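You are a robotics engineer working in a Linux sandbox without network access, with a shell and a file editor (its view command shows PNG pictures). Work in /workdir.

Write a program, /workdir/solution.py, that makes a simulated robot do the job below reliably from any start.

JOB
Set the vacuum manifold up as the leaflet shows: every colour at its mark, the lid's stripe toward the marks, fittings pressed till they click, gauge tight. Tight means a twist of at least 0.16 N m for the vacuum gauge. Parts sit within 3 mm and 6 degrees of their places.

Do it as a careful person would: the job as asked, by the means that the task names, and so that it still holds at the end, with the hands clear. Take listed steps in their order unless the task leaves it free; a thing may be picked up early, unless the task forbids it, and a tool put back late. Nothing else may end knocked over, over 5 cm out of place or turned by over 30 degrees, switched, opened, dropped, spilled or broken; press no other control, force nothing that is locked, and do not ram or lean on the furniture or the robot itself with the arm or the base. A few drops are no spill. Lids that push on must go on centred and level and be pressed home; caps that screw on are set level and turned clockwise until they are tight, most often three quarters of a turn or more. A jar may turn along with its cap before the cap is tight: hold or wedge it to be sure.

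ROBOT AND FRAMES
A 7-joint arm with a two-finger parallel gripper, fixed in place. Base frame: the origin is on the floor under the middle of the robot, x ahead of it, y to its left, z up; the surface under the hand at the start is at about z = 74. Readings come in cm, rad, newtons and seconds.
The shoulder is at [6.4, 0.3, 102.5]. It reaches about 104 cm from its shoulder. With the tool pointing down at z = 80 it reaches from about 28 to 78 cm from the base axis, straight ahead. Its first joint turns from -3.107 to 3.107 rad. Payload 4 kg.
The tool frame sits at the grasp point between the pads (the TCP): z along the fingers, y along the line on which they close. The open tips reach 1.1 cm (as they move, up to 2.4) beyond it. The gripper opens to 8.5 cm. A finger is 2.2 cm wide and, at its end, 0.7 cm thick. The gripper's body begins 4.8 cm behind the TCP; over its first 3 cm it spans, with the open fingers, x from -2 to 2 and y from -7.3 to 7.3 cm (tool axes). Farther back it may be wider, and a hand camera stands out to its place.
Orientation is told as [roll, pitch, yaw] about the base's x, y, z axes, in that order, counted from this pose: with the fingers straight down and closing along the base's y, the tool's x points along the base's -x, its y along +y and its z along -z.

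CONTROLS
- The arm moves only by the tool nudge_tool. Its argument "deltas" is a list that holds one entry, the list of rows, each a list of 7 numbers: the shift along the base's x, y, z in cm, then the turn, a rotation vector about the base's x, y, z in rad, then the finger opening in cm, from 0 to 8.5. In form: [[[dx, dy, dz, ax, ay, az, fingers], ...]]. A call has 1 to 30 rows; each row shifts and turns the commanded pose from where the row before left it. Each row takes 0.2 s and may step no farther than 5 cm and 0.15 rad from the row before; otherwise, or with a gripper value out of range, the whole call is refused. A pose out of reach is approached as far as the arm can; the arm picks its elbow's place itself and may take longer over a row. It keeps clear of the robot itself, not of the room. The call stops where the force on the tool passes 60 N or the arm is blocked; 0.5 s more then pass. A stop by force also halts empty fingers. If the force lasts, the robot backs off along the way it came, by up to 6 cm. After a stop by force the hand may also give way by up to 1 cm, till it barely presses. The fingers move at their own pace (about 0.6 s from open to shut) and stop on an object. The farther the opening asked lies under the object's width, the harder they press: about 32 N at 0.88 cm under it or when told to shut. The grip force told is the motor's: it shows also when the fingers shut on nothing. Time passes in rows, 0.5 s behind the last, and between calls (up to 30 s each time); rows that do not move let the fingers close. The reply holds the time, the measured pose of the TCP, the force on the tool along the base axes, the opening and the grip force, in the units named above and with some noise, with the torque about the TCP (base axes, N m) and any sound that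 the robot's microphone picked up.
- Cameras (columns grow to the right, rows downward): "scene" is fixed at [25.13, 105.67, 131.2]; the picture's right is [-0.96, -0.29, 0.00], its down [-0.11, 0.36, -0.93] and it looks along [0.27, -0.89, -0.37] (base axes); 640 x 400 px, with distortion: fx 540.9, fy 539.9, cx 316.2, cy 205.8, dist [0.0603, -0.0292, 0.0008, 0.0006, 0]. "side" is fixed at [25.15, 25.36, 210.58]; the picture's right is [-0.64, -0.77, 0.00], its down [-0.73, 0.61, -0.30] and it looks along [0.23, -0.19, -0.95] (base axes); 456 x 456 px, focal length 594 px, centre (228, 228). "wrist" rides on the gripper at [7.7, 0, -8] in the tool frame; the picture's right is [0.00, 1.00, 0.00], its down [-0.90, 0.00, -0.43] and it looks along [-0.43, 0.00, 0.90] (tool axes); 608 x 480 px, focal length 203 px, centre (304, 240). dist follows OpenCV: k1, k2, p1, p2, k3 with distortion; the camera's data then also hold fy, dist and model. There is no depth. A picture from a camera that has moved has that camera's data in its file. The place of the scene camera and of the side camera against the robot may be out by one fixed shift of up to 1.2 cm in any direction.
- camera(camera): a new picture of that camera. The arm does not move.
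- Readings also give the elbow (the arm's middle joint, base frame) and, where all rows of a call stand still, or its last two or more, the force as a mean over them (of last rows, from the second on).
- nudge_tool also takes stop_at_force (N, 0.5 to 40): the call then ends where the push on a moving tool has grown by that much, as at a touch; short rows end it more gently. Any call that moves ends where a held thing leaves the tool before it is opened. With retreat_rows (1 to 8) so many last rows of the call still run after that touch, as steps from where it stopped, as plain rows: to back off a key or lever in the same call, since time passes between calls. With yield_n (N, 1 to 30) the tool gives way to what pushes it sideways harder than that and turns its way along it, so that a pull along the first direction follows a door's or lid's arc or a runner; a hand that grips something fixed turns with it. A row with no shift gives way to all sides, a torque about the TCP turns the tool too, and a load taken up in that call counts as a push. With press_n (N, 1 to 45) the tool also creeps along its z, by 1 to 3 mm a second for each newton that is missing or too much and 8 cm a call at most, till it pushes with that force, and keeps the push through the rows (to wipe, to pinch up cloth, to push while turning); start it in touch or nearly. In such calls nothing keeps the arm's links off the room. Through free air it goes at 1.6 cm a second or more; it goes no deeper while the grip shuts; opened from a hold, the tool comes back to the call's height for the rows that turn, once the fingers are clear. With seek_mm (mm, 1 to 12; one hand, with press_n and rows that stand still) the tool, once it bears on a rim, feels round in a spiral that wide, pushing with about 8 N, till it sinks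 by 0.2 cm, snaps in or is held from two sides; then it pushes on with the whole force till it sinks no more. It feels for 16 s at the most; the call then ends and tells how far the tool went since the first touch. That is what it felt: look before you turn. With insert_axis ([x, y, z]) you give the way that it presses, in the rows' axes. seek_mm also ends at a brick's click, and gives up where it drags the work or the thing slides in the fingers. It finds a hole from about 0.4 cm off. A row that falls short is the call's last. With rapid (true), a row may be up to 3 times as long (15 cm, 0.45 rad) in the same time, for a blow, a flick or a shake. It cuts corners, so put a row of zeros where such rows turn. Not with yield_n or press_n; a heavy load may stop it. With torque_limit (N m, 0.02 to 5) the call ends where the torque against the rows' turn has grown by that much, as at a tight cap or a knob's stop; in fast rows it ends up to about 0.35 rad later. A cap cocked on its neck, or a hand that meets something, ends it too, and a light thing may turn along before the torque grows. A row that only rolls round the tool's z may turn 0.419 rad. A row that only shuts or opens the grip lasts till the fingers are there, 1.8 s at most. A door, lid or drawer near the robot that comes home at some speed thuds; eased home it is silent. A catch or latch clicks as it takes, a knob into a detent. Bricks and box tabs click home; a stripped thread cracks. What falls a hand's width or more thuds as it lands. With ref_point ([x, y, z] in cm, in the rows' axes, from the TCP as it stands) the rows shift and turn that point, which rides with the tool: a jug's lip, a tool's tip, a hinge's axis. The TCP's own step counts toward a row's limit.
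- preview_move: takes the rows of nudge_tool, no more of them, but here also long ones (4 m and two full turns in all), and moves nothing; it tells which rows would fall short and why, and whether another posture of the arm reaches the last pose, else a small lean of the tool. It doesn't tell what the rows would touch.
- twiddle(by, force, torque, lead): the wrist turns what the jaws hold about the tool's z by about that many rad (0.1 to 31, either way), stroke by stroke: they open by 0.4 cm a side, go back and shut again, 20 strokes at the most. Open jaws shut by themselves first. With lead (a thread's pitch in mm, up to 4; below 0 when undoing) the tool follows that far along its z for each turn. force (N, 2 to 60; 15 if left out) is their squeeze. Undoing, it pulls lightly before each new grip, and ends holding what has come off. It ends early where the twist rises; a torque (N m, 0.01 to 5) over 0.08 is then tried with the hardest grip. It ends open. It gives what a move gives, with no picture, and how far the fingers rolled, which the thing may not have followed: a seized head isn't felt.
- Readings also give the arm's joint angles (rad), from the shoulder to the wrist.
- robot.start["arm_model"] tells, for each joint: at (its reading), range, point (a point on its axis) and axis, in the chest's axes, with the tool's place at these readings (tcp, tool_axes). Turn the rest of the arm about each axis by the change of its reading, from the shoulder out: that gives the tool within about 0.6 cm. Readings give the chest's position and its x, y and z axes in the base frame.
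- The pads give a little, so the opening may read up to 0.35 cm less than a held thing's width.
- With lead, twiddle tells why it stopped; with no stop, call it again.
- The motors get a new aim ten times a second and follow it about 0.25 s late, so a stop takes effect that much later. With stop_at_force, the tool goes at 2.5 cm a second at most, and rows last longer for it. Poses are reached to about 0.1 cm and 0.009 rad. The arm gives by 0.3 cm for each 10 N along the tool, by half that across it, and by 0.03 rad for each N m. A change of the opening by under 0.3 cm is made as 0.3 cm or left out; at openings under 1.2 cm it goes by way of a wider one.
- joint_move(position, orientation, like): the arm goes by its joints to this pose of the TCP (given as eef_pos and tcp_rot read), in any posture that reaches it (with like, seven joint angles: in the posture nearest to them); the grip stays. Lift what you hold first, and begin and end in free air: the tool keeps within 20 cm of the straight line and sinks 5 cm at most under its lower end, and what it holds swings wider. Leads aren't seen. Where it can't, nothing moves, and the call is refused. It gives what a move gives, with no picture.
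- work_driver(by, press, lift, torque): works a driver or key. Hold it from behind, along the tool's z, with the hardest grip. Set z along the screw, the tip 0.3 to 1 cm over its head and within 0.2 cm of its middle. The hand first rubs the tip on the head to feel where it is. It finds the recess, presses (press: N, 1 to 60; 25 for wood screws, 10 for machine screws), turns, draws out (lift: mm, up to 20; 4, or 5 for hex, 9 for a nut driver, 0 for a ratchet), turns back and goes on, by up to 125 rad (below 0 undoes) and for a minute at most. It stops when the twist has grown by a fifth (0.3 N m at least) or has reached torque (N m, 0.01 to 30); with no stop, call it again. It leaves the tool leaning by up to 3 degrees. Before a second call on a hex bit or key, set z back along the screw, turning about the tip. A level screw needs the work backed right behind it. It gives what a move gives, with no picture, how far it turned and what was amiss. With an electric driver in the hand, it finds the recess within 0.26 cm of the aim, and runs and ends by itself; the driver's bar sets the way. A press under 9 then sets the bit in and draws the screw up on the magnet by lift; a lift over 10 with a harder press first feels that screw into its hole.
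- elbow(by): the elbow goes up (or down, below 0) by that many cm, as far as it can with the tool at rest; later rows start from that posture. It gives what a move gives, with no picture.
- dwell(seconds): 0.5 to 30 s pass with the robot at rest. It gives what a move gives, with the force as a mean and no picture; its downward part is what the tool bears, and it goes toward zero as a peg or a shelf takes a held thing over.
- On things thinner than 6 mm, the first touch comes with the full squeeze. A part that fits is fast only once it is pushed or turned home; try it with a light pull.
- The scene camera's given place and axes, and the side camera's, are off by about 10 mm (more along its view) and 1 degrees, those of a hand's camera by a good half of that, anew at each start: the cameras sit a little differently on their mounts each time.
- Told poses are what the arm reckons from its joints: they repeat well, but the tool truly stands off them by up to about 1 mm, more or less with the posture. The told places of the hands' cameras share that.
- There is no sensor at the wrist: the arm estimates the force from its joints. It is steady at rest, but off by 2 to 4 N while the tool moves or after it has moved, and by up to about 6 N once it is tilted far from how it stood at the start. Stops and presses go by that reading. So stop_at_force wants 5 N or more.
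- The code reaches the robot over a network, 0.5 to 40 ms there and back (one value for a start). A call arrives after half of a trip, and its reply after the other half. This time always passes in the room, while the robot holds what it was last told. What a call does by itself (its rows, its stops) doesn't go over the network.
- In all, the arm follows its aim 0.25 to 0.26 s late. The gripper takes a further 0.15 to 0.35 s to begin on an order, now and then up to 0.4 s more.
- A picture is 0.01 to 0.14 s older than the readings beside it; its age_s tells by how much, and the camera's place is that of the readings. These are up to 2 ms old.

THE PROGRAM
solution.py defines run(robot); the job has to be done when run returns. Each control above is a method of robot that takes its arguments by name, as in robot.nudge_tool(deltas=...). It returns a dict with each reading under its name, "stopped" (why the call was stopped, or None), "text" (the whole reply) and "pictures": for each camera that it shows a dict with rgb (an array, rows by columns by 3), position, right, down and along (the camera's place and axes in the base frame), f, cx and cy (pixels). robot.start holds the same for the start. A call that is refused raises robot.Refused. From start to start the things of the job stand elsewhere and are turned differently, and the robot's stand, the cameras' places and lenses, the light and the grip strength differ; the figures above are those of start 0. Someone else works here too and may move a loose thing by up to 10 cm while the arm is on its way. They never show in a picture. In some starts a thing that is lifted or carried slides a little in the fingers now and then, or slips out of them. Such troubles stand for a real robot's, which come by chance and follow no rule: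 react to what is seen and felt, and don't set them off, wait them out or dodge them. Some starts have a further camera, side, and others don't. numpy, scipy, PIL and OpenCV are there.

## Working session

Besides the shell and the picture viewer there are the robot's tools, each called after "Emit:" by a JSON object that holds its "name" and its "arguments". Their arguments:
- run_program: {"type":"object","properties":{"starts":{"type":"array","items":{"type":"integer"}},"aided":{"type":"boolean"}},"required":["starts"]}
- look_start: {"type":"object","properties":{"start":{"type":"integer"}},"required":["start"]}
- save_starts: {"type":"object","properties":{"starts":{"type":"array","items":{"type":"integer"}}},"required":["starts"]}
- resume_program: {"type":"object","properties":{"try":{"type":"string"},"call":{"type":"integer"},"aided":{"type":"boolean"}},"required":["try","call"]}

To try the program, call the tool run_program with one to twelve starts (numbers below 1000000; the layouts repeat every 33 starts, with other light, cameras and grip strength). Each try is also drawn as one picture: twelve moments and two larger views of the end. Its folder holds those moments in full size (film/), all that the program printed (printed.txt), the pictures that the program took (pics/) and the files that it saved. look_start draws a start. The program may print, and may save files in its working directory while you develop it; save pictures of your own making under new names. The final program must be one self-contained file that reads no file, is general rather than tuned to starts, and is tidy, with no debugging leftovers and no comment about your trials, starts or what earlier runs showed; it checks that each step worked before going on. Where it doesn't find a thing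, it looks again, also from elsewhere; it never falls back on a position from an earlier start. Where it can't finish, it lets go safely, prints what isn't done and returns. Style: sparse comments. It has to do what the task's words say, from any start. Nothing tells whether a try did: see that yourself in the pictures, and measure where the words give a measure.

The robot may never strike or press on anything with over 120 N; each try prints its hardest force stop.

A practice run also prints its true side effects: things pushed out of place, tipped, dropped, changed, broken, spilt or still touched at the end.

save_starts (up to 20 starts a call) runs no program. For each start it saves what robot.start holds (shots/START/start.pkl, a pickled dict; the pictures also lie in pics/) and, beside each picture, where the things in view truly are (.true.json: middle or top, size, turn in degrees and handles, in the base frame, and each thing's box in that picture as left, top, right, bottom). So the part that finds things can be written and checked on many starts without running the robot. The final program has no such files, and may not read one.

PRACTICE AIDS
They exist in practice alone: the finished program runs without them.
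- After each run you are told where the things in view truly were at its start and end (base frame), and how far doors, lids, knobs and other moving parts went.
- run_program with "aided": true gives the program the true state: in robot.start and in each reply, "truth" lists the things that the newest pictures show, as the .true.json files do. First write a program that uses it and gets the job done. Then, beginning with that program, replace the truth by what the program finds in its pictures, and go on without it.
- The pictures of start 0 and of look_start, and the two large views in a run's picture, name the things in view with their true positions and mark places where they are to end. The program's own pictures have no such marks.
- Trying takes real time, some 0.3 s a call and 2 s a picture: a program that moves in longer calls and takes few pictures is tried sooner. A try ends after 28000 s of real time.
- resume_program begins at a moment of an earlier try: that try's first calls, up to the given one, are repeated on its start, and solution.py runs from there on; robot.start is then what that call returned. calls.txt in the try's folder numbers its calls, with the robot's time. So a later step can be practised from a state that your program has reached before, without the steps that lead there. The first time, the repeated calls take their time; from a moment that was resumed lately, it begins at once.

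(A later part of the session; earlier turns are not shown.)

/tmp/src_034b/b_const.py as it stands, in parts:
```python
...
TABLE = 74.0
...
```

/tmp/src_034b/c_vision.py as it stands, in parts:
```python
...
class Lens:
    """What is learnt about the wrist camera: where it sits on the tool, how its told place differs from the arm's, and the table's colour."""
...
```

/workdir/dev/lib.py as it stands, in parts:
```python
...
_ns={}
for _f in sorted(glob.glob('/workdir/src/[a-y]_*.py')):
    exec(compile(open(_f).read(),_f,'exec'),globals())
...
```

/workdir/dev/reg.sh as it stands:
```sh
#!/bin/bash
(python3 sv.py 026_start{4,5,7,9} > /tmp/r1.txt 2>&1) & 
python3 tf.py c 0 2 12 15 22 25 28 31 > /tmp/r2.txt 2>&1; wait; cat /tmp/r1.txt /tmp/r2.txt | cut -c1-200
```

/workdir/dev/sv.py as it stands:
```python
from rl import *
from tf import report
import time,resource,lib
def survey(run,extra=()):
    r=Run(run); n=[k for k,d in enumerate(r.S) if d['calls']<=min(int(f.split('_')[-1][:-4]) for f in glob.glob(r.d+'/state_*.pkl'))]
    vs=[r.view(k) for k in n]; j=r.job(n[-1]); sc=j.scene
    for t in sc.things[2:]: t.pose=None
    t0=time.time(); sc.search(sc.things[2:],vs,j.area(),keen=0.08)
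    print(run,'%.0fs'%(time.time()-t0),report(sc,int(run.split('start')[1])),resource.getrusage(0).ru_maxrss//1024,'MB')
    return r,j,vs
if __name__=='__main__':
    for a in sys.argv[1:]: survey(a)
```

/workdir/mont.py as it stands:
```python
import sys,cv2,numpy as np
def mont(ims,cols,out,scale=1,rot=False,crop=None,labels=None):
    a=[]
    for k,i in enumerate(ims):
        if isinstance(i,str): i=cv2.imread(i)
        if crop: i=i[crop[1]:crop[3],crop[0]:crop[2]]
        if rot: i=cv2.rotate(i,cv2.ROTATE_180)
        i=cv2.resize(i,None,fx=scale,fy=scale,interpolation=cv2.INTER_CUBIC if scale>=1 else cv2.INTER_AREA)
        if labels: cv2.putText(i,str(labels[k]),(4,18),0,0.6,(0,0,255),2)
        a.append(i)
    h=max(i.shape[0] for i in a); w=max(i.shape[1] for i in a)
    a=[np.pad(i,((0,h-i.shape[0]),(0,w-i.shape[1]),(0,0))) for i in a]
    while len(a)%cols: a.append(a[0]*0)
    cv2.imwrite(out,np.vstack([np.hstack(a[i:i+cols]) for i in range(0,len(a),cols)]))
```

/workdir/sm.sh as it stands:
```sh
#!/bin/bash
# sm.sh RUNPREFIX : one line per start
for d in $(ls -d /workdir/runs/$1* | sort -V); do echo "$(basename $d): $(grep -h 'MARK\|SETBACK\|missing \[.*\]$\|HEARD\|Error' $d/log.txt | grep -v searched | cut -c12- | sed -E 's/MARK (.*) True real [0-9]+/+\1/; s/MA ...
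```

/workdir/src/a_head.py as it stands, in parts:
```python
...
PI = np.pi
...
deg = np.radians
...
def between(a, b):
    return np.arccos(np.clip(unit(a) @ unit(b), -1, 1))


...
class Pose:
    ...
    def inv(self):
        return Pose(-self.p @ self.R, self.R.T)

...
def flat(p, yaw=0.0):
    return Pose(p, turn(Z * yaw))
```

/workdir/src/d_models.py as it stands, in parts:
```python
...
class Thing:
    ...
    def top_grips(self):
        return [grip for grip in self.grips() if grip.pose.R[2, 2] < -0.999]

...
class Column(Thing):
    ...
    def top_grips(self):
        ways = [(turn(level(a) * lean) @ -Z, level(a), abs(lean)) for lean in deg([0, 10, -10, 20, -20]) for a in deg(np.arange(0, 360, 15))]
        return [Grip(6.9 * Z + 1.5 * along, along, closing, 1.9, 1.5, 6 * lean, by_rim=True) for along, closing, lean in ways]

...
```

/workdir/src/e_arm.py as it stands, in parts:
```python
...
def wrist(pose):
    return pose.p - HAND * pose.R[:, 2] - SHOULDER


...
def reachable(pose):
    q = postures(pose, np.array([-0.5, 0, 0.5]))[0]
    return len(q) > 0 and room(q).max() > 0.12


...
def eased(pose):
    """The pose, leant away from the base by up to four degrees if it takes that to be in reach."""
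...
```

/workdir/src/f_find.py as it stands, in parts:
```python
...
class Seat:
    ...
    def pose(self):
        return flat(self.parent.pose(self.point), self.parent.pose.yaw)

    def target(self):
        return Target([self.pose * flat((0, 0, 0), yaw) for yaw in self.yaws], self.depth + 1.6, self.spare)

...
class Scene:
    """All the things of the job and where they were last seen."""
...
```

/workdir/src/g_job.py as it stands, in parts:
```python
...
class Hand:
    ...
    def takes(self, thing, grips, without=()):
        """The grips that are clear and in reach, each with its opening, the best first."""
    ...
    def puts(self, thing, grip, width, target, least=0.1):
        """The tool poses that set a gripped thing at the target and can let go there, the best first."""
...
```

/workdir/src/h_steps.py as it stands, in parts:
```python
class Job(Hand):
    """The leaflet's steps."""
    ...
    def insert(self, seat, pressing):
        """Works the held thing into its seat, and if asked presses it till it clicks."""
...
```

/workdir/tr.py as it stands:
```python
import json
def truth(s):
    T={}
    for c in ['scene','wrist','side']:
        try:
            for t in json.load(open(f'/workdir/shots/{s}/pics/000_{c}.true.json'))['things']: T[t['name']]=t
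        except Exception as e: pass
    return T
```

```bash
cd /workdir/dev; cat tf.py; python3 -c "
import sys; sys.path.insert(0,'/workdir')
from tr import truth
t=truth(23)
for k,v in t.items(): print(k,v)
" | head -8 | cut -c1-250
```

```text
from lib import *
from tr import truth
import time
NAMES={'rack':'collection rack','lid':'manifold lid','plug':'blanking plug'}
def terr(th,tr):
    n=NAMES.get(th.name,th.name.replace(' tube',' collection tube').replace(' column',' filter column'))
    if n not in tr or th.pose is None: return None
    c=th.pose({Rack:(0,0,3.93),Lid:(0,0,1.33),Stopcock:(.29,0,1.6)}.get(type(th),(0,0,th.length/2))); return np.linalg.norm(c-tr[n]['centre'])
def short(th): return th.name.split()[0][:3]+(th.name.split()[-1][:3].title() if ' ' in th.name else '')
def report(sc,s):
    tr=truth(s%33); line=[]
    for th in sc.things[2:]:
        e=terr(th,tr)
        if th.pose is None: line.append(short(th)+' NONE')
        elif e is not None and e>.3: line.append('%s %.2f e%.2f!'%(short(th),th.merit,e))
        elif th.merit<.45: line.append('%s %.2f'%(short(th),th.merit))
    return ' | '.join(line)
def scene(s,close=False):
    V,T=loadx(f'010_start{s}')
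    W=[v for v in V if close or v.eye.p[2]>102]
    area=(T.p[0]-30,T.p[0]+28,-66,56); t0=time.time()
    sc=Scene(); sc.tank.pose=T; sc.ground=Ground(W); sc.search(sc.things[1:],W,area)
    print(s,'%.0fs'%(time.time()-t0),report(sc,s))
    return V,sc
if __name__=='__main__':
    import lib
    if os.environ.get('V'): lib.VERBOSE=1
    ims=[]
    for s in sys.argv[2:]:
        V,sc=scene(int(s),sys.argv[1]=='c'); items=[(o.model,o.pose) for o in sc.things if o.model and o.pose]
        ims+=[draw(V[-9],items,sc.parts_tray.pose([6,0,1]),(128,110),3),draw(V[-3],items,sc.lid_tray.pose([0,0,1]) if sc.lid_tray.pose else sc.lid.centre,(192,165),2)]
    mont(ims[:4],2,'../v/a.png')
manifold tank {'name': 'manifold tank', 'centre': [71.2, -9.4, 79.1], 'size': [31.0, 11.0, 10.2], 'yaw': -76.0, 'tilt': 0, 'foot_top_z': [74.0, 84.2], 'box': [197, 182, 306, 246]}
collection rack {'name': 'collection rack', 'centre': [81.0, -41.0, 78.9], 'size': [21.1, 4.5, 7.9], 'yaw': 159.0, 'tilt': 5, 'foot_top_z': [74.0, 83.7], 'box': [328, 213, 393, 269]}
manifold lid {'name': 'manifold lid', 'centre': [65.3, -41.1, 76.4], 'size': [22.4, 5.8, 2.7], 'yaw': -86.0, 'tilt': 0, 'foot_top_z': [75.1, 77.8], 'box': [296, 260, 375, 314]}
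red collection tube {'name': 'red collection tube', 'centre': [71.7, 24.7, 79.2], 'size': [1.6, 1.6, 7.6], 'yaw': -90.0, 'tilt': 0, 'foot_top_z': [75.4, 83.0], 'box': [149, 143, 158, 155]}
yellow collection tube {'name': 'yellow collection tube', 'centre': [71.7, 12.1, 79.2], 'size': [1.6, 1.6, 7.6], 'yaw': -90.0, 'tilt': 0, 'foot_top_z': [75.4, 83.0], 'box': [187, 165, 194, 176]}
green collection tube {'name': 'green collection tube', 'centre': [71.7, 20.5, 79.2], 'size': [1.6, 1.6, 7.6], 'yaw': -90.0, 'tilt': 0, 'foot_top_z': [75.4, 83.0], 'box': [162, 150, 170, 162]}
blue collection tube {'name': 'blue collection tube', 'centre': [71.7, 28.9, 79.2], 'size': [1.6, 1.6, 7.6], 'yaw': -90.0, 'tilt': 0, 'foot_top_z': [75.4, 83.0], 'box': [137, 136, 147, 148]}
purple collection tube {'name': 'purple collection tube', 'centre': [71.7, 16.3, 79.2], 'size': [1.6, 1.6, 7.6], 'yaw': -90.0, 'tilt': 0, 'foot_top_z': [75.4, 83.0], 'box': [174, 158, 182, 169]}
```

```bash
cd /workdir/dev; cat > far.py <<'E'
from rl import *
from tr import truth
import rl
for s in [int(a) for a in sys.argv[1:]] or range(33):
    t=truth(s)['manifold tank']; j=Job.__new__(Job); j.held=j.hold=None; j.failed=[]; sc=j.scene=Scene(); j.lens=Lens()
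    sc.tank.pose=flat((*t['centre'][:2],TABLE),deg(t['yaw']))*Pose((-3.05,0.35,0))
    out=[]
    for step in sc.steps:
        for th in step:
            th.pose=th.seat.pose*flat((0,0,0),-PI/2*(th in sc.stopcocks)); th.done=True
        for th in step:
            if th.keys and th not in sc.tubes:
                g=th.top_grips()
                if th in sc.columns:
                    best=None
                    for x in g[::6]:
                        if j.puts(th,x.pose,x.width,th.seat.target()): best=x.cost/6; break
                    if best!=0: out.append('%s put %s'%(th.name[:3],None if best is None else round(np.degrees(best))))
                else:
                    for x in g: x.pose=th.pose.inv()*eased(th.pose*x.pose)
                    ok=[x for x,_ in j.takes(th,g) if reachable(th.pose*x.pose) and reachable(th.pose*x.pose+3.5*Z)]
                    lean=np.degrees(between((th.pose*g[0].pose).R[:,2],-Z))
                    if lean>0.1 or len(ok)<12: out.append('%s %.1f n%d d%.1f'%(th.name[:3],lean,len(ok),np.linalg.norm(wrist(th.pose*g[0].pose))))
    print(s,t['yaw'],' | '.join(out))
E
time python3 far.py
```

```text
0 -94.0 
1 -93.0 
2 -102.0 
3 -85.0 
4 -91.0 
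5 -68.0 
6 -91.0 
7 -84.0 
8 -83.0 
9 -92.0 
10 -87.0 
11 -92.0 
12 -100.0 
13 -67.0 
14 -92.0 
15 -98.0 gau 1.5 n96 d71.6 | blu 0.5 n48 d71.4 | pur 1.0 n48 d71.5 | red put 10 | yel put 10 | gre put 10 | blu put 10 | pur put 10
16 -89.0 
17 -103.0 
18 -86.0 
19 -91.0 gau 0.5 n96 d71.7 | pur put 10
20 -91.0 
21 -84.0 
22 -88.0 
23 -76.0 gau 3.0 n96 d71.6 | pur put 10
24 -95.0 
25 93.0 
26 -106.0 
27 -85.0 
28 72.0 
29 -88.0 
30 -96.0 
31 -92.0 
32 -87.0 
real	1m6.029s
user	1m5.629s
sys	0m0.143s
```

```bash
cd /workdir/dev; sed -i 's/sc.search(sc.things\[1:\],W,area)/sc.search([sc.leaflet],W,(T.p[0]+7,T.p[0]+25,T.p[1]-30,T.p[1]+30)); sc.search(sc.things[2:],W,area)/' tf.py; time ./reg.sh
```

```text
026_start4 30s purCol 0.40 | yelSto 0.68 e0.63! 287 MB
026_start5 26s lid 0.70 e0.53! | plu 0.51 e0.50! 287 MB
026_start7 29s  299 MB
026_start9 27s purCol NONE | plu 0.56 e1.19! 317 MB
0 26s 
2 29s redTub 1.00 e0.35! | yelTub 1.00 e0.35! | greTub 0.85 e0.34! | bluTub 0.50 e0.37! | purTub 1.00 e0.34! | greCol 0.55 e0.42! | yelSto 0.72 e0.31! | plu NONE
12 28s plu 0.65 e0.64!
15 22s lid 0.60 e0.36! | greSto NONE
22 19s lid NONE
25 18s redSto NONE
28 22s greTub 0.45
31 19s 
real	3m5.082s
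user	5m8.535s
sys	0m1.622s
```

```bash
cd /workdir/dev; V=1 python3 tf.py c 2 12 2>&1 | grep -E "FITS dark|^[0-9]" | cut -c1-400 & (sed 's#/workdir/src/#/tmp/src_034b/#' lib.py > /tmp/lib.py; cp tf.py /tmp/tf.py; cd /tmp; V=1 python3 tf.py c 2 22 2>&1 | grep -E "FITS dark|^[0-9]" | cut -c1-400 > /tmp/old.txt); wait; cat /tmp/old.txt; python3 -c "
import sys; sys.path.insert(0,'/workdir')
from tr import truth
for s in (2,12,9): print(truth(s)['blanking plug'])"
```

```text
FITS dark [[([53, 11, 75], '0.27 0.72 0.30')]]
2 27s redTub 1.00 e0.35! | yelTub 1.00 e0.35! | greTub 0.85 e0.34! | bluTub 0.50 e0.37! | purTub 1.00 e0.34! | greCol 0.55 e0.42! | yelSto 0.72 e0.31! | plu NONE
FITS dark [[([36, -46, 76], '0.20 0.82 0.36'), ([36, -46, 76], '0.57 0.82 0.59')]]
FITS dark [[([48, -18, 75], '0.58 0.82 0.60'), ([48, -18, 75], '0.63 0.83 0.65')]]
12 46s plu 0.65 e0.64!
FITS dark [[([53, 11, 75], '0.27 0.72 0.30')]]
2 24s redTub 1.00 e0.35! | yelTub 1.00 e0.35! | greTub 0.85 e0.34! | bluTub 0.50 e0.37! | purTub 1.00 e0.34! | greCol 0.55 e0.42! | yelSto 0.72 e0.31! | plu NONE
FITS dark [[([42, -16, 75], '0.69 0.76 0.56')]]
22 36s lid NONE
{'name': 'blanking plug', 'centre': [48.0, -0.8, 74.6], 'size': [1.2, 1.2, 2.4], 'yaw': 38.0, 'tilt': 90, 'foot_top_z': [74.0, 75.2]}
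{'name': 'blanking plug', 'centre': [48.2, -18.8, 74.6], 'size': [1.2, 1.2, 2.4], 'yaw': -92.0, 'tilt': 90, 'foot_top_z': [74.0, 75.2]}
{'name': 'blanking plug', 'centre': [37.6, -21.4, 74.6], 'size': [1.2, 1.2, 2.4], 'yaw': -137.0, 'tilt': 90, 'foot_top_z': [74.0, 75.2], 'box': [355, 206, 366, 213]}
```

Emit:
{"name": "run_program", "arguments": {"starts": [48,56,58,37,45,55,42]}}

```text
start 48: the program ran to its end; ended at 2002 s after 1275 calls; force stops 0; side effects: none; picture: runs/035_start48/film.png
truly, at the start (base frame, cm): manifold tank middle [73.0, -15.0, 79.1], turned -98.0 degrees; collection rack middle [87.8, -49.8, 78.7], turned -137.0 degrees; manifold lid middle [69.7, -49.6, 76.4], turned -84.0 degrees; red collection tube middle [76.7, 19.7, 79.2], turned -90.0 degrees; yellow collection tube middle [76.7, 7.1, 79.2], turned -90.0 degrees; green collection tube middle [76.7, 15.5, 79.2], turned -90.0 degrees; blue collection tube middle [76.7, 23.9, 79.2], turned -90.0 degrees; purple collection tube middle [76.7, 11.3, 79.2], turned -90.0 degrees; red stopcock middle [51.0, 12.1, 74.5], turned -159.0 degrees; red filter column middle [64.8, 21.5, 75.9], turned -134.0 degrees; yellow stopcock middle [57.0, 21.6, 75.6], turned -46.0 degrees; yellow filter column middle [56.0, 7.1, 75.9], turned -46.0 degrees; green stopcock middle [60.4, 23.9, 77.1], turned -90.0 degrees; green filter column middle [72.2, 22.9, 75.9], turned 159.0 degrees; blanking plug middle [59.5, -22.2, 74.6], turned -36.0 degrees; blue stopcock middle [58.7, 14.9, 75.7], turned 0.0 degrees
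truly, at the end (base frame, cm): manifold tank middle [72.9, -14.9, 79.1], turned -98.0 degrees; collection rack middle [73.8, -11.9, 79.3], turned -98.0 degrees; manifold lid middle [73.6, -11.8, 84.9], turned -98.0 degrees; red collection tube middle [74.9, -3.7, 79.5], turned -23.0 degrees; yellow collection tube middle [74.5, -7.0, 79.5], turned 8.0 degrees; green collection tube middle [74.1, -10.2, 79.5], turned -143.0 degrees; blue collection tube middle [73.2, -16.8, 79.5], turned -83.0 degrees; purple collection tube middle [72.7, -20.1, 79.5], turned -38.0 degrees; red stopcock middle [74.5, -3.5, 87.1], turned -99.0 degrees; red filter column middle [74.8, -3.6, 91.4], turned -157.0 degrees; yellow stopcock middle [74.0, -6.8, 87.1], turned -98.0 degrees; yellow filter column middle [74.3, -6.9, 91.4], turned 97.0 degrees; green stopcock middle [73.6, -10.1, 87.1], turned -98.0 degrees; green filter column middle [73.8, -10.1, 91.4], turned 57.0 degrees; blanking plug middle [73.4, -13.4, 86.7], turned -21.0 degrees; blue stopcock middle [72.6, -16.6, 87.1], turned -97.0 degrees
The manifold is set up.

start 56: the program ran to its end; ended at 772 s after 416 calls; force stops 0; side effects: none; picture: runs/035_start56/film.png
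truly, at the start (base frame, cm): manifold tank middle [71.2, -9.4, 79.1], turned -76.0 degrees; collection rack middle [81.0, -41.0, 78.9], turned 159.0 degrees; manifold lid middle [65.3, -41.1, 76.4], turned -86.0 degrees; red collection tube middle [71.7, 24.7, 79.2], turned -90.0 degrees; yellow collection tube middle [71.7, 12.1, 79.2], turned -90.0 degrees; green collection tube middle [71.7, 20.5, 79.2], turned -90.0 degrees; blue collection tube middle [71.7, 28.9, 79.2], turned -90.0 degrees; purple collection tube middle [71.7, 16.3, 79.2], turned -90.0 degrees; red stopcock middle [48.6, 16.1, 74.5], turned 101.0 degrees; red filter column middle [66.1, 26.6, 75.9], turned 170.0 degrees; yellow stopcock middle [49.9, 32.5, 74.8], turned 70.0 degrees; yellow filter column middle [52.5, 20.9, 76.1], turned -125.0 degrees; green stopcock middle [60.3, 28.3, 75.6], turned -114.0 degrees; green filter column middle [63.7, 16.3, 78.9], turned -90.0 degrees; blanking plug middle [55.5, -20.4, 74.6], turned -70.0 degrees; blue stopcock middle [59.3, 24.1, 75.6], turned -46.0 degrees
truly, at the end (base frame, cm): manifold tank middle [65.5, -10.1, 79.1], turned -75.0 degrees; collection rack middle [54.5, -15.2, 78.6], turned 105.0 degrees; manifold lid middle [65.3, -41.1, 76.4], turned -86.0 degrees; red collection tube middle [71.7, 24.7, 79.2], turned -90.0 degrees; yellow collection tube middle [71.7, 12.1, 79.2], turned -90.0 degrees; green collection tube middle [71.7, 20.5, 79.2], turned -90.0 degrees; blue collection tube middle [71.7, 28.9, 79.2], turned -90.0 degrees; purple collection tube middle [71.7, 16.3, 79.2], turned -90.0 degrees; red stopcock middle [48.6, 16.1, 74.5], turned 101.0 degrees; red filter column middle [66.1, 26.6, 75.9], turned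 170.0 degrees; yellow stopcock middle [49.9, 32.5, 74.8], turned 70.0 degrees; yellow filter column middle [52.5, 20.9, 76.1], turned -125.0 degrees; green stopcock middle [60.3, 28.3, 75.6], turned -114.0 degrees; green filter column middle [63.7, 16.3, 78.9], turned -90.0 degrees; blanking plug middle [57.0, -23.6, 74.6], turned 21.0 degrees; blue stopcock middle [59.3, 24.1, 75.6], turned -46.0 degrees
Not done: rack, red tube, yellow tube, green tube, blue tube, purple tube, lid, red stopcock, yellow stopcock, green stopcock, blue stopcock, purple stopcock, plug, red column, yellow column, green column, blue column, purple column

start 58: the program ran to its end; ended at 2393 s after 1413 calls; force stops 0; side effects: none; picture: runs/035_start58/film.png
truly, at the start (base frame, cm): manifold tank middle [66.9, 1.5, 79.1], turned 93.0 degrees; collection rack middle [76.3, -32.6, 78.8], turned -146.0 degrees; manifold lid middle [59.2, -28.5, 76.4], turned -89.0 degrees; red collection tube middle [66.7, 34.7, 79.2], turned -90.0 degrees; yellow collection tube middle [66.7, 22.1, 79.2], turned -90.0 degrees; green collection tube middle [66.7, 30.5, 79.2], turned -90.0 degrees; blue collection tube middle [66.7, 38.9, 79.2], turned -90.0 degrees; purple collection tube middle [66.7, 26.3, 79.2], turned -90.0 degrees; red stopcock middle [67.2, 44.2, 74.5], turned 117.0 degrees; red filter column middle [55.3, 36.6, 75.9], turned 150.0 degrees; yellow stopcock middle [46.5, 27.4, 75.6], turned 56.0 degrees; yellow filter column middle [60.7, 41.8, 75.9], turned 135.0 degrees; green stopcock middle [53.0, 31.9, 75.7], turned 147.0 degrees; green filter column middle [61.6, 25.8, 75.9], turned 167.0 degrees; blanking plug middle [48.7, -13.3, 74.6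], turned 160.0 degrees; blue stopcock middle [54.7, 23.6, 75.6], turned -12.0 degrees
truly, at the end (base frame, cm): manifold tank middle [66.9, 1.5, 79.1], turned 93.0 degrees; collection rack middle [66.9, -1.9, 79.3], turned -87.0 degrees; manifold lid middle [66.7, -1.8, 84.9], turned 93.0 degrees; red collection tube middle [67.4, -10.0, 79.5], turned -132.0 degrees; yellow collection tube middle [67.1, -6.8, 79.5], turned 122.0 degrees; green collection tube middle [67.0, -3.5, 79.5], turned -177.0 degrees; blue collection tube middle [66.7, 3.1, 79.5], turned -57.0 degrees; purple collection tube middle [66.4, 6.3, 79.5], turned 93.0 degrees; red stopcock middle [67.4, -10.0, 87.1], turned 92.0 degrees; red filter column middle [67.1, -10.0, 91.4], turned -71.0 degrees; yellow stopcock middle [67.2, -6.7, 87.1], turned 98.0 degrees; yellow filter column middle [66.9, -6.7, 91.4], turned 112.0 degrees; green stopcock middle [67.0, -3.4, 87.1], turned 94.0 degrees; green filter column middle [66.7, -3.4, 91.4], turned 94.0 degrees; blanking plug middle [66.6, -0.1, 86.7], turned -140.0 degrees; blue stopcock middle [66.7, 3.2, 87.1], turned 92.0 degrees
The manifold is set up.

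start 37: the program ran to its end; ended at 1681 s after 1029 calls; force stops 0; side effects: none; picture: runs/035_start37/film.png
truly, at the start (base frame, cm): manifold tank middle [60.8, 5.2, 79.1], turned -91.0 degrees; collection rack middle [68.5, -31.3, 79.0], turned -127.0 degrees; manifold lid middle [55.1, -31.6, 76.4], turned -82.0 degrees; red collection tube middle [61.7, 39.7, 79.2], turned -90.0 degrees; yellow collection tube middle [61.7, 27.1, 79.2], turned -90.0 degrees; green collection tube middle [61.7, 35.5, 79.2], turned -90.0 degrees; blue collection tube middle [61.7, 43.9, 79.2], turned -90.0 degrees; purple collection tube middle [61.7, 31.3, 79.2], turned -90.0 degrees; red stopcock middle [37.5, 35.2, 74.5], turned 17.0 degrees; red filter column middle [56.9, 26.5, 75.9], turned 158.0 degrees; yellow stopcock middle [61.9, 47.8, 74.9], turned 90.0 degrees; yellow filter column middle [53.7, 43.9, 78.9], turned -90.0 degrees; green stopcock middle [50.2, 36.0, 75.6], turned -58.0 degrees; green filter column middle [57.7, 46.2, 75.9], turned -11.0 degrees; blanking plug middle [47.8, -3.5, 74.6], turned -2.0 degrees; blue stopcock middle [48.7, 42.0, 75.6], turned 2.0 degrees
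truly, at the end (base frame, cm): manifold tank middle [60.8, 5.1, 79.1], turned -91.0 degrees; collection rack middle [61.0, 8.3, 79.3], turned -91.0 degrees; manifold lid middle [61.0, 8.3, 84.9], turned -91.0 degrees; red collection tube middle [61.1, 16.6, 79.5], turned -120.0 degrees; yellow collection tube middle [61.0, 13.2, 79.5], turned 89.0 degrees; green collection tube middle [61.0, 9.9, 79.5], turned -1.0 degrees; blue collection tube middle [60.9, 3.4, 79.5], turned 90.0 degrees; purple collection tube middle [60.9, 0.1, 79.5], turned 89.0 degrees; red stopcock middle [60.8, 16.6, 87.1], turned -83.0 degrees; red filter column middle [61.1, 16.6, 91.4], turned 44.0 degrees; yellow stopcock middle [61.7, 48.0, 74.5], turned 89.0 degrees; yellow filter column middle [53.6, 43.9, 78.9], turned -90.0 degrees; green stopcock middle [60.8, 10.0, 87.1], turned -84.0 degrees; green filter column middle [61.1, 10.0, 91.4], turned -121.0 degrees; blanking plug middle [61.0, 6.7, 86.7], turned -128.0 degrees; blue stopcock middle [60.7, 3.4, 87.1], turned -91.0 degrees
Not done: yellow stopcock, yellow column

start 45: the program ran to its end; ended at 2366 s after 1475 calls; force stops 0; side effects: none; picture: runs/035_start45/film.png
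truly, at the start (base frame, cm): manifold tank middle [59.8, -10.0, 79.1], turned -100.0 degrees; collection rack middle [69.6, -46.2, 78.9], turned -29.0 degrees; manifold lid middle [54.0, -42.9, 76.4], turned -92.0 degrees; red collection tube middle [61.8, 24.8, 79.2], turned -96.0 degrees; yellow collection tube middle [60.5, 12.3, 79.2], turned -96.0 degrees; green collection tube middle [61.4, 20.7, 79.2], turned -96.0 degrees; blue collection tube middle [62.2, 29.0, 79.2], turned -96.0 degrees; purple collection tube middle [60.9, 16.5, 79.2], turned -96.0 degrees; red stopcock middle [62.8, 34.1, 74.5], turned 69.0 degrees; red filter column middle [57.0, 32.8, 75.8], turned 137.0 degrees; yellow stopcock middle [48.8, 21.5, 75.6], turned -72.0 degrees; yellow filter column middle [57.7, 25.0, 75.9], turned 153.0 degrees; green stopcock middle [56.1, 14.3, 75.6], turned 142.0 degrees; green filter column middle [37.7, 22.0, 74.8], turned -169.0 degrees; blanking plug middle [48.2, -18.8, 74.6], turned -92.0 degrees; blue stopcock middle [40.8, 25.7, 75.6], turned 116.0 degrees
truly, at the end (base frame, cm): manifold tank middle [59.8, -10.0, 79.1], turned -100.0 degrees; collection rack middle [60.7, -7.0, 79.3], turned 80.0 degrees; manifold lid middle [60.6, -7.0, 84.9], turned -100.0 degrees; red collection tube middle [62.2, 1.0, 79.5], turned 35.0 degrees; yellow collection tube middle [61.7, -2.2, 79.5], turned 50.0 degrees; green collection tube middle [61.0, -5.4, 79.5], turned -10.0 degrees; blue collection tube middle [60.0, -11.9, 79.5], turned 95.0 degrees; purple collection tube middle [59.3, -15.0, 79.5], turned 36.0 degrees; red stopcock middle [61.8, 1.2, 87.1], turned -100.0 degrees; red filter column middle [62.1, 1.2, 91.4], turned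 -112.0 degrees; yellow stopcock middle [61.2, -2.1, 87.1], turned -94.0 degrees; yellow filter column middle [61.5, -2.1, 91.4], turned 44.0 degrees; green stopcock middle [60.6, -5.3, 87.1], turned -96.0 degrees; green filter column middle [60.9, -5.3, 91.4], turned 113.0 degrees; blanking plug middle [60.3, -8.6, 86.7], turned 147.0 degrees; blue stopcock middle [59.5, -11.8, 87.1], turned -106.0 degrees
The manifold is set up.

start 55: the program ran to its end; ended at 1814 s after 1155 calls; force stops 0; side effects: none; picture: runs/035_start55/film.png
truly, at the start (base frame, cm): manifold tank middle [63.5, -5.7, 79.1], turned -88.0 degrees; collection rack middle [77.3, -42.9, 78.8], turned -172.0 degrees; manifold lid middle [60.8, -38.5, 76.4], turned -88.0 degrees; red collection tube middle [66.7, 29.7, 79.2], turned -90.0 degrees; yellow collection tube middle [66.7, 17.1, 79.2], turned -90.0 degrees; green collection tube middle [66.7, 25.5, 79.2], turned -90.0 degrees; blue collection tube middle [66.7, 33.9, 79.2], turned -90.0 degrees; purple collection tube middle [66.7, 21.3, 79.2], turned -90.0 degrees; red stopcock middle [53.3, 19.9, 75.6], turned 164.0 degrees; red filter column middle [61.4, 25.0, 75.9], turned 176.0 degrees; yellow stopcock middle [60.5, 38.3, 74.6], turned 124.0 degrees; yellow filter column middle [55.1, 27.0, 75.9], turned -176.0 degrees; green stopcock middle [44.6, 20.1, 74.5], turned -5.0 degrees; green filter column middle [58.7, 21.3, 78.9], turned -90.0 degrees; blanking plug middle [42.2, -16.2, 74.6], turned -111.0 degrees; blue stopcock middle [57.2, 39.4, 74.5], turned 47.0 degrees
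truly, at the end (base frame, cm): manifold tank middle [63.5, -5.7, 79.1], turned -88.0 degrees; collection rack middle [63.8, -2.5, 79.3], turned -88.0 degrees; manifold lid middle [63.7, -2.4, 84.9], turned -88.0 degrees; red collection tube middle [63.6, 5.7, 79.5], turned 91.0 degrees; yellow collection tube middle [63.7, 2.4, 79.5], turned 122.0 degrees; green collection tube middle [63.8, -0.7, 79.5], turned -179.0 degrees; blue collection tube middle [64.0, -7.5, 79.5], turned 77.0 degrees; purple collection tube middle [64.1, -10.8, 79.5], turned 91.0 degrees; red stopcock middle [63.1, 5.8, 87.1], turned -86.0 degrees; red filter column middle [63.4, 5.8, 91.4], turned 57.0 degrees; yellow stopcock middle [63.2, 2.5, 87.1], turned -90.0 degrees; yellow filter column middle [63.5, 2.5, 91.4], turned 119.0 degrees; green stopcock middle [63.3, -0.8, 87.1], turned -89.0 degrees; green filter column middle [63.6, -0.8, 91.4], turned -44.0 degrees; blanking plug middle [63.7, -4.1, 86.7], turned -165.0 degrees; blue stopcock middle [63.5, -7.4, 87.1], turned -88.0 degrees
The manifold is set up.

start 42: the program ran to its end; ended at 1861 s after 1140 calls; force stops 0; side effects: none; picture: runs/035_start42/film.png
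truly, at the start (base frame, cm): manifold tank middle [61.7, -0.2, 79.1], turned -92.0 degrees; collection rack middle [65.5, -29.1, 79.0], turned -81.0 degrees; manifold lid middle [55.0, -30.6, 76.4], turned -96.0 degrees; red collection tube middle [61.7, 34.7, 79.2], turned -90.0 degrees; yellow collection tube middle [61.7, 22.1, 79.2], turned -90.0 degrees; green collection tube middle [61.7, 30.5, 79.2], turned -90.0 degrees; blue collection tube middle [61.7, 38.9, 79.2], turned -90.0 degrees; purple collection tube middle [61.7, 26.3, 79.2], turned -90.0 degrees; red stopcock middle [43.3, 31.2, 75.6], turned 16.0 degrees; red filter column middle [43.1, 39.0, 75.8], turned 0.0 degrees; yellow stopcock middle [38.7, 21.3, 74.5], turned -180.0 degrees; yellow filter column middle [50.7, 31.9, 75.9], turned 169.0 degrees; green stopcock middle [49.0, 24.2, 75.6], turned 58.0 degrees; green filter column middle [57.4, 31.4, 75.9], turned 174.0 degrees; blanking plug middle [37.6, -21.4, 74.6], turned -137.0 degrees; blue stopcock middle [47.2, 44.2, 74.5], turned -2.0 degrees
truly, at the end (base frame, cm): manifold tank middle [61.7, -0.2, 79.1], turned -92.0 degrees; collection rack middle [62.1, 3.1, 79.3], turned -92.0 degrees; manifold lid middle [62.0, 2.9, 84.9], turned -92.0 degrees; red collection tube middle [62.5, 11.4, 79.5], turned -137.0 degrees; yellow collection tube middle [62.3, 8.1, 79.5], turned -122.0 degrees; green collection tube middle [62.2, 4.8, 79.5], turned 178.0 degrees; blue collection tube middle [62.0, -1.8, 79.5], turned 88.0 degrees; purple collection tube middle [61.9, -5.1, 79.5], turned 87.0 degrees; red stopcock middle [62.1, 11.2, 87.1], turned -94.0 degrees; red filter column middle [62.4, 11.2, 91.4], turned -83.0 degrees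; yellow stopcock middle [62.0, 7.8, 87.1], turned -86.0 degrees; yellow filter column middle [62.2, 7.9, 91.4], turned 70.0 degrees; green stopcock middle [61.8, 4.6, 87.1], turned -90.0 degrees; green filter column middle [62.1, 4.6, 91.4], turned -89.0 degrees; blanking plug middle [62.0, 1.3, 86.7], turned 143.0 degrees; blue stopcock middle [61.6, -2.0, 87.1], turned -92.0 degrees
The manifold is set up.
```

```bash
cd /workdir; ./sm.sh 035; for s in 37 45 42 58 48 55; do echo == $s; grep -E "wing|turn |shut .* of 1.15|stopcock True" runs/035_start$s/log.txt | grep -B12 "MARK" | grep -E "wing|turn|MARK" | cut -c1-110; done
```

```text
035_start37: S 233 missing [] +gauge +rack +redT +yT +gT +bT +pT +lid ~snap +redS ~snap +plug ~snap +gS ~snap +bS ~snap +pS 4x!no grip FAIL(yS) ~snap +gC ~snap +bC ~snap +pC ~snap +redC FAIL(yC) MARK end real 2233  [2233s]
035_start42: S 221 missing ['pC'] +gauge +rack +redT +yT +gT +bT +pT +lid ~snap +bS ~snap +pS ~snap +plug ~snap +redS ~snap +yS ~snap +gS ~snap +pC ~snap +redC ~snap +yC ~snap +gC ~snap +bC MARK end real 2327  [2327s]
035_start45: S 220 missing [] +gauge !the held thing left the tool +rack +redT +yT +gT +bT +pT +lid !its wing is not to be seen ~snap +plug ~snap +redS !the held thing left the tool ~snap +pS !the held thing left the tool !its wing is not to be seen ~snap +gS !its wing is not to be seen ~snap +yS ~snap +bS ~snap +redC ~snap +gC !the held thing left the tool ~snap +pC ~snap +yC ~snap +bC MARK end real 2839  [2839s]
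035_start48: S 221 missing [] +gauge +rack +redT +yT +gT +bT +pT +lid ~snap +gS ~snap +redS ~snap +yS ~snap +pS !it has been moved ~snap +bS ~snap +plug ~snap +redC ~snap +yC ~snap +bC ~snap +pC ~snap +gC MARK end real 2657  [2657s]
035_start55: S 227 missing [] +gauge +rack +redT +yT +gT +bT +pT +lid ~snap +yS ~snap +plug ~snap +redS ~snap +gS ~snap +bS ~snap +pS ~snap +gC ~snap +bC !no way to carry it ~snap +yC ~snap +redC ~snap +pC MARK end real 2359  [2359s]
035_start56: S 238 missing ['plug'] 3x!it has been moved +gauge !the fingers met something 4x!it does not go in FAIL(rack) MARK end real 1116  [1116s]
035_start58: S 218 missing [] +gauge +rack +redT +yT +gT +bT +pT +lid ~snap +yS ~snap +bS !the grip is not right ~snap +plug ~snap +redS !it slides in the fingers ~snap +gS !it does not go home ~snap +pS ~snap +redC ~snap +yC ~snap +pC 2x!the force on the tool changed by as much as was asked !the held thing left the tool ~snap +bC ~snap +gC MARK end real 2868  [2868s]
== 37
 365   654   wing -104.5 (was -105.9) score 0.68 158 [ 0.07  0.06 -4.83]
 368   657   wing -105.0 (was -104.5) score 0.70 156 [-0.17 -0.01 -4.92]
 370   658   turn -76.2 0.625
 371   661   turn 0.5 0.625
 371   661   turn 0.5 0.625
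 378   672 MARK red stopcock True real 944
 500   840   wing 12.4 (was 10.5) score 0.46 159 [ 0.01  0.01 -4.88]
 502   842   turn 166.8 0.0
 504   847   wing 178.1 (was 179.2) score 0.57 83 [ 0.05  0.04 -5.01]
 504   847   turn 0.8 0.0
 505   848   turn 0.4 0.0
 512   858 MARK green stopcock True real 1183
 573   950   wing 92.9 (was 91.4) score 0.39 158 [ 0.03 -0.08 -4.84]
 576   952   wing 91.1 (was 92.9) score 0.47 156 [-0.03 -0.06 -5.01]
 578   954   turn 86.3 -0.375
 580   956   wing 177.8 (was 179.4) score 0.54 86 [-0.06  0.03 -5.03]
 580   956   turn 1.0 -0.375
 581   958   turn 0.1 -0.375
 588   968 MARK blue stopcock True real 1342
 637  1040   wing -32.4 (was -32.4) score 0.47 159 [-0.07  0.03 -4.75]
 639  1042   turn -148.4 0.0
 641  1046   wing -179.8 (was 178.7) score 0.63 93 [ 0.04 -0.01 -5.04]
 641  1046   turn -0.5 0.0
 641  1046   turn -0.5 0.0
 648  1056 MARK purple stopcock True real 1456
== 45
 404   755   wing 165.1 (was 7.9) score 0.28 136 [-0.03 -0.09 -4.94]
 407   760   wing -37.1 (was 165.1) score 0.26 135 [ 0.31 -0.16 -4.91]
 410   768   wing 6.7 (was -37.1) score 0.38 148 [-0.2   0.22 -5.  ]
 412   770   SETBACK its wing is not to be seen
 540   972   wing 57.1 (was 56.9) score 0.43 148 [-0.21 -0.1  -4.88]
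 542   974   turn 112.6 0.0
 544   977   wing 169.4 (was 170.0) score 0.51 75 [ 0.12 -0.12 -5.02]
 544   977   turn 0.1 0.0
 544   977   turn 0.1 0.0
 551   987 MARK red stopcock True real 1247
 637  1121   wing 98.6 (was 103.3) score 0.34 147 [-0.06 -0.15 -5.03]
 640  1123   wing 102.6 (was 98.6) score 0.37 147 [-0.01 -0.16 -4.93]
 642  1125   turn 71.1 -0.25
 644  1128   wing -179.8 (was 170.1) score 0.47 77 [-0.08 -0.07 -4.99]
 644  1128   turn -7.5 -0.25
 645  1129   turn -0.3 -0.25
 652  1139 MARK purple stopcock True real 1423
 720  1242   wing 166.8 (was -103.4) score 0.09 124 [-0.11 -0.07 -4.97]
 723  1246   wing -80.9 (was 166.8) score 0.28 131 [ 0.33 -0.13 -4.97]
 725  1250   SETBACK its wing is not to be seen
 796  1364   wing 42.1 (was 42.1) score 0.32 149 [-0.12  0.08 -4.89]
 799  1366   wing 41.3 (was 42.1) score 0.36 147 [-0.08 -0.06 -4.94]
 801  1368   turn 127.6 -0.25
 803  1372   wing 170.5 (was 169.8) score 0.39 74 [ 0.03 -0.13 -5.09]
 803  1372   turn -0.6 -0.25
 804  1373   turn 0.3 -0.25
 811  1384 MARK green stopcock True real 1705
 862  1460   wing 97.4 (was 8.8) score 0.28 119 [-0.18  0.21 -4.9 ]
 865  1464   wing 1.8 (was 97.4) score 0.27 127 [ 0.01 -0.18 -5.04]
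 868  1468   wing -88.1 (was 1.8) score 0.12 126 [-0.01 -0.06 -4.93]
 870  1472   SETBACK its wing is not to be seen
 930  1560   wing 140.5 (was 140.4) score 0.33 148 [ 0.05 -0.2  -4.98]
 932  1562   turn 29.2 0.0
 934  1564   wing 161.7 (was 169.3) score 0.39 77 [ 0.04 -0.15 -5.02]
 934  1564   turn 5.7 0.0
 935  1565   turn -0.3 0.0
 942  1575 MARK yellow stopcock True real 1933
 955  1591   wing 26.6 (was 7.4) score 0.14 125 [-0.06 -0.16 -4.89]
 957  1593   turn 143.1 0.0
 959  1597   wing 153.5 (was 170.0) score 0.23 74 [ 0.1  -0.15 -4.99]
 959  1597   turn 11.2 0.0
 960  1598   turn 0.1 0.0
 967  1609 MARK blue stopcock True real 1975
== 42
 356   649   wing 106.1 (was 108.9) score 0.39 145 [ 0.07  0.02 -4.77]
 358   651   turn 71.7 0.0
 360   654   wing -178.6 (was 178.0) score 0.37 78 [-0.04  0.09 -5.11]
 360   654   turn -2.5 0.0
 361   655   turn -0.3 0.0
 368   665 MARK blue stopcock True real 870
 416   738   wing 73.4 (was 72.6) score 0.44 145 [-0.01 -0.   -4.74]
 419   740   wing 73.5 (was 73.4) score 0.43 138 [-0.02 -0.06 -5.13]
 421   742   turn 104.4 -0.125
 423   746   wing -179.1 (was 177.8) score 0.48 79 [ 0.03  0.12 -4.86]
 423   746   turn -2.1 -0.125
 424   747   turn -0.2 -0.125
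 431   757 MARK purple stopcock True real 992
 548   923   wing 123.4 (was 122.9) score 0.53 144 [-0.08  0.12 -4.87]
 550   925   turn 54.4 0.0
 552   927   wing 179.2 (was 178.1) score 0.51 76 [ 0.13  0.06 -4.97]
 552   927   turn -1.1 0.0
 553   928   turn -0.1 0.0
 560   938 MARK red stopcock True real 1210
 643  1069   wing 65.3 (was 64.3) score 0.42 143 [-0.02 -0.08 -4.84]
 646  1071   wing 64.5 (was 65.3) score 0.45 141 [ 0.04  0.01 -4.98]
 648  1072   turn 112.6 -0.125
 650  1076   wing -175.8 (was 178.1) score 0.46 79 [ 0.09  0.05 -4.95]
 650  1076   turn -4.5 -0.125
 651  1077   turn 0.5 -0.125
 658  1088 MARK yellow stopcock True real 1399
 727  1204   wing 48.9 (was 40.4) score 0.35 142 [ 0.03 -0.03 -4.84]
 729  1207   turn 129.0 0.0
 731  1211   wing -175.4 (was 178.1) score 0.37 79 [ 0.03  0.09 -4.96]
 731  1211   turn -4.8 0.0
 732  1212   turn -0.0 0.0
 739  1222 MARK green stopcock True real 1555
== 58
 363   666   wing 35.7 (was 36.7) score 0.58 146 [-0.42  0.1  -5.16]
 365   669   turn -32.8 0.0
 367   670   wing -4.6 (was 2.6) score 0.48 80 [-0.22  0.1  -4.93]
 367   670   turn 5.4 0.0
 368   671   turn -0.1 0.0
 375   681 MARK yellow stopcock True real 862
 427   747   wing 66.8 (was 51.4) score 0.52 145 [-0.3  -0.32 -5.22]
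 429   749   turn -63.8 0.0
 431   752   wing 2.5 (was 2.7) score 0.44 77 [ 0.06  0.11 -4.94]
 431   752   turn 0.4 0.0
 431   752   turn 0.4 0.0
 438   762 MARK blue stopcock True real 967
 678  1153   wing 65.0 (was 63.8) score 0.64 148 [-0.02 -0.05 -5.02]
 680  1155   turn -61.7 0.0
 682  1157   wing 0.2 (was 3.3) score 0.57 79 [-0.02  0.16 -4.96]
 682  1157   turn 2.1 0.0
 683  1158   turn 0.2 0.0
 690  1168 MARK red stopcock True real 1430
 768  1281   wing 46.9 (was 47.3) score 0.46 147 [-0.24 -0.31 -5.07]
 770  1283   turn -43.7 0.0
 772  1285   wing 4.6 (was 3.5) score 0.51 80 [ 0.01  0.13 -4.98]
 772  1285   turn -1.0 0.0
 773  1286   turn -0.1 0.0
 780  1296 MARK green stopcock True real 1589
 899  1472   wing -42.6 (was -43.8) score 0.44 146 [-0.03  0.18 -5.16]
 901  1474   turn 45.9 0.0
 903  1476   wing -4.4 (was 3.4) score 0.47 82 [-0.05  0.15 -5.03]
 903  1476   turn 5.3 0.0
 904  1477   turn -0.0 0.0
 929  1506   wing 10.1 (was 6.7) score 0.46 145 [-0.22 -0.04 -5.22]
 931  1508   turn -6.8 0.0
 933  1510   wing 1.4 (was 3.2) score 0.51 79 [ 0.03  0.15 -4.95]
 933  1510   turn 1.3 0.0
 934  1511   turn 0.0 0.0
 941  1520 MARK purple stopcock True real 1881
== 48
 364   649   wing -159.1 (was -160.4) score 0.38 143 [ 0.08 -0.03 -4.95]
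 367   651   wing -158.9 (was -159.1) score 0.37 144 [ 0.08  0.03 -4.94]
 369   652   turn -29.2 0.125
 371   654   wing 171.5 (was 171.8) score 0.48 77 [-0.07  0.02 -5.07]
 371   654   turn 0.2 0.125
 371   654   turn 0.2 0.125
 379   666 MARK green stopcock True real 887
 430   744   wing 90.3 (was 90.7) score 0.52 144 [-0.05 -0.11 -4.94]
 433   746   wing 91.4 (was 90.3) score 0.60 144 [ 0.05 -0.02 -4.92]
 435   748   turn 81.4 -0.375
 437   751   wing 174.2 (was 171.8) score 0.64 77 [ 0.03  0.02 -5.  ]
 437   751   turn -1.7 -0.375
 438   752   turn 0.1 -0.375
 446   764 MARK red stopcock True real 1025
 489   826   wing 68.1 (was 67.8) score 0.52 144 [-0.02  0.01 -4.91]
 492   828   wing 67.7 (was 68.1) score 0.47 143 [-0.06  0.01 -4.97]
 494   830   turn 103.7 -0.375
 496   834   wing 172.0 (was 171.5) score 0.55 73 [ 0.03  0.   -4.98]
 496   834   turn -0.1 -0.375
 496   834   turn -0.1 -0.375
 504   846 MARK yellow stopcock True real 1122
 572   935   wing 51.8 (was 52.1) score 0.56 146 [-0.03  0.01 -4.84]
 575   938   wing 49.9 (was 51.8) score 0.52 145 [ 0.04 -0.01 -5.  ]
 577   940   turn 120.0 -0.625
 578   944   turn -0.1 -0.625
 578   944   turn -0.1 -0.625
 586   956 MARK purple stopcock True real 1307
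 667  1076   wing 38.1 (was 36.6) score 0.46 144 [-0.07 -0.1  -4.83]
 670  1078   wing 38.0 (was 38.1) score 0.43 144 [-0.08 -0.03 -5.01]
 672  1079   turn 133.7 -0.25
 674  1084   wing 173.4 (was 172.4) score 0.50 74 [ 0.01 -0.01 -4.99]
 674  1084   turn -1.3 -0.25
 675  1085   turn 0.0 -0.25
 682  1095 MARK blue stopcock True real 1470
== 55
 393   721   wing -118.6 (was -117.7) score 0.54 140 [ 0.07 -0.03 -4.95]
 395   723   turn -60.0 0.0
 397   725   wing -177.7 (was -178.4) score 0.53 72 [ 0.04 -0.1  -4.98]
 397   725   turn -0.7 0.0
 398   726   turn 0.3 0.0
 405   737 MARK yellow stopcock True real 999
 519   891   wing 48.8 (was 48.8) score 0.60 138 [-0.2  -0.12 -5.05]
 521   893   turn 132.6 0.0
 523   897   wing -179.3 (was -178.5) score 0.64 73 [ 0.04 -0.11 -5.04]
 523   897   turn 0.5 0.0
 523   897   turn 0.5 0.0
 530   907 MARK red stopcock True real 1209
 599  1006   wing 121.9 (was 122.9) score 0.41 139 [ 0.03 -0.07 -4.99]
 602  1008   wing 124.2 (was 121.9) score 0.46 138 [-0.02  0.11 -5.  ]
 604  1010   turn 59.6 -0.5
 606  1013   wing 175.5 (was -178.4) score 0.49 70 [-0.05 -0.07 -5.  ]
 606  1013   turn 4.1 -0.5
 607  1014   turn 0.0 -0.5
 614  1024 MARK green stopcock True real 1380
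 695  1133   wing 93.4 (was 95.4) score 0.33 139 [-0.19 -0.16 -4.79]
 698  1136   wing 95.1 (was 93.4) score 0.49 138 [-0.16  0.03 -4.93]
 700  1138   turn 88.1 -0.5
 702  1141   wing 176.1 (was -178.5) score 0.49 69 [-0.01 -0.08 -5.02]
 702  1141   turn 3.7 -0.5
 703  1142   turn 0.1 -0.5
 710  1152 MARK blue stopcock True real 1532
 786  1252   wing 63.5 (was 64.0) score 0.51 139 [ 0.02  0.12 -4.83]
 789  1254   wing 64.5 (was 63.5) score 0.57 137 [-0.03 -0.05 -5.06]
 791  1255   turn 117.9 -0.125
 793  1259   wing -174.8 (was -178.2) score 0.55 73 [-0.01 -0.13 -5.03]
 793  1259   turn -2.7 -0.125
 794  1260   turn 0.2 -0.125
 801  1270 MARK purple stopcock True real 1698
```

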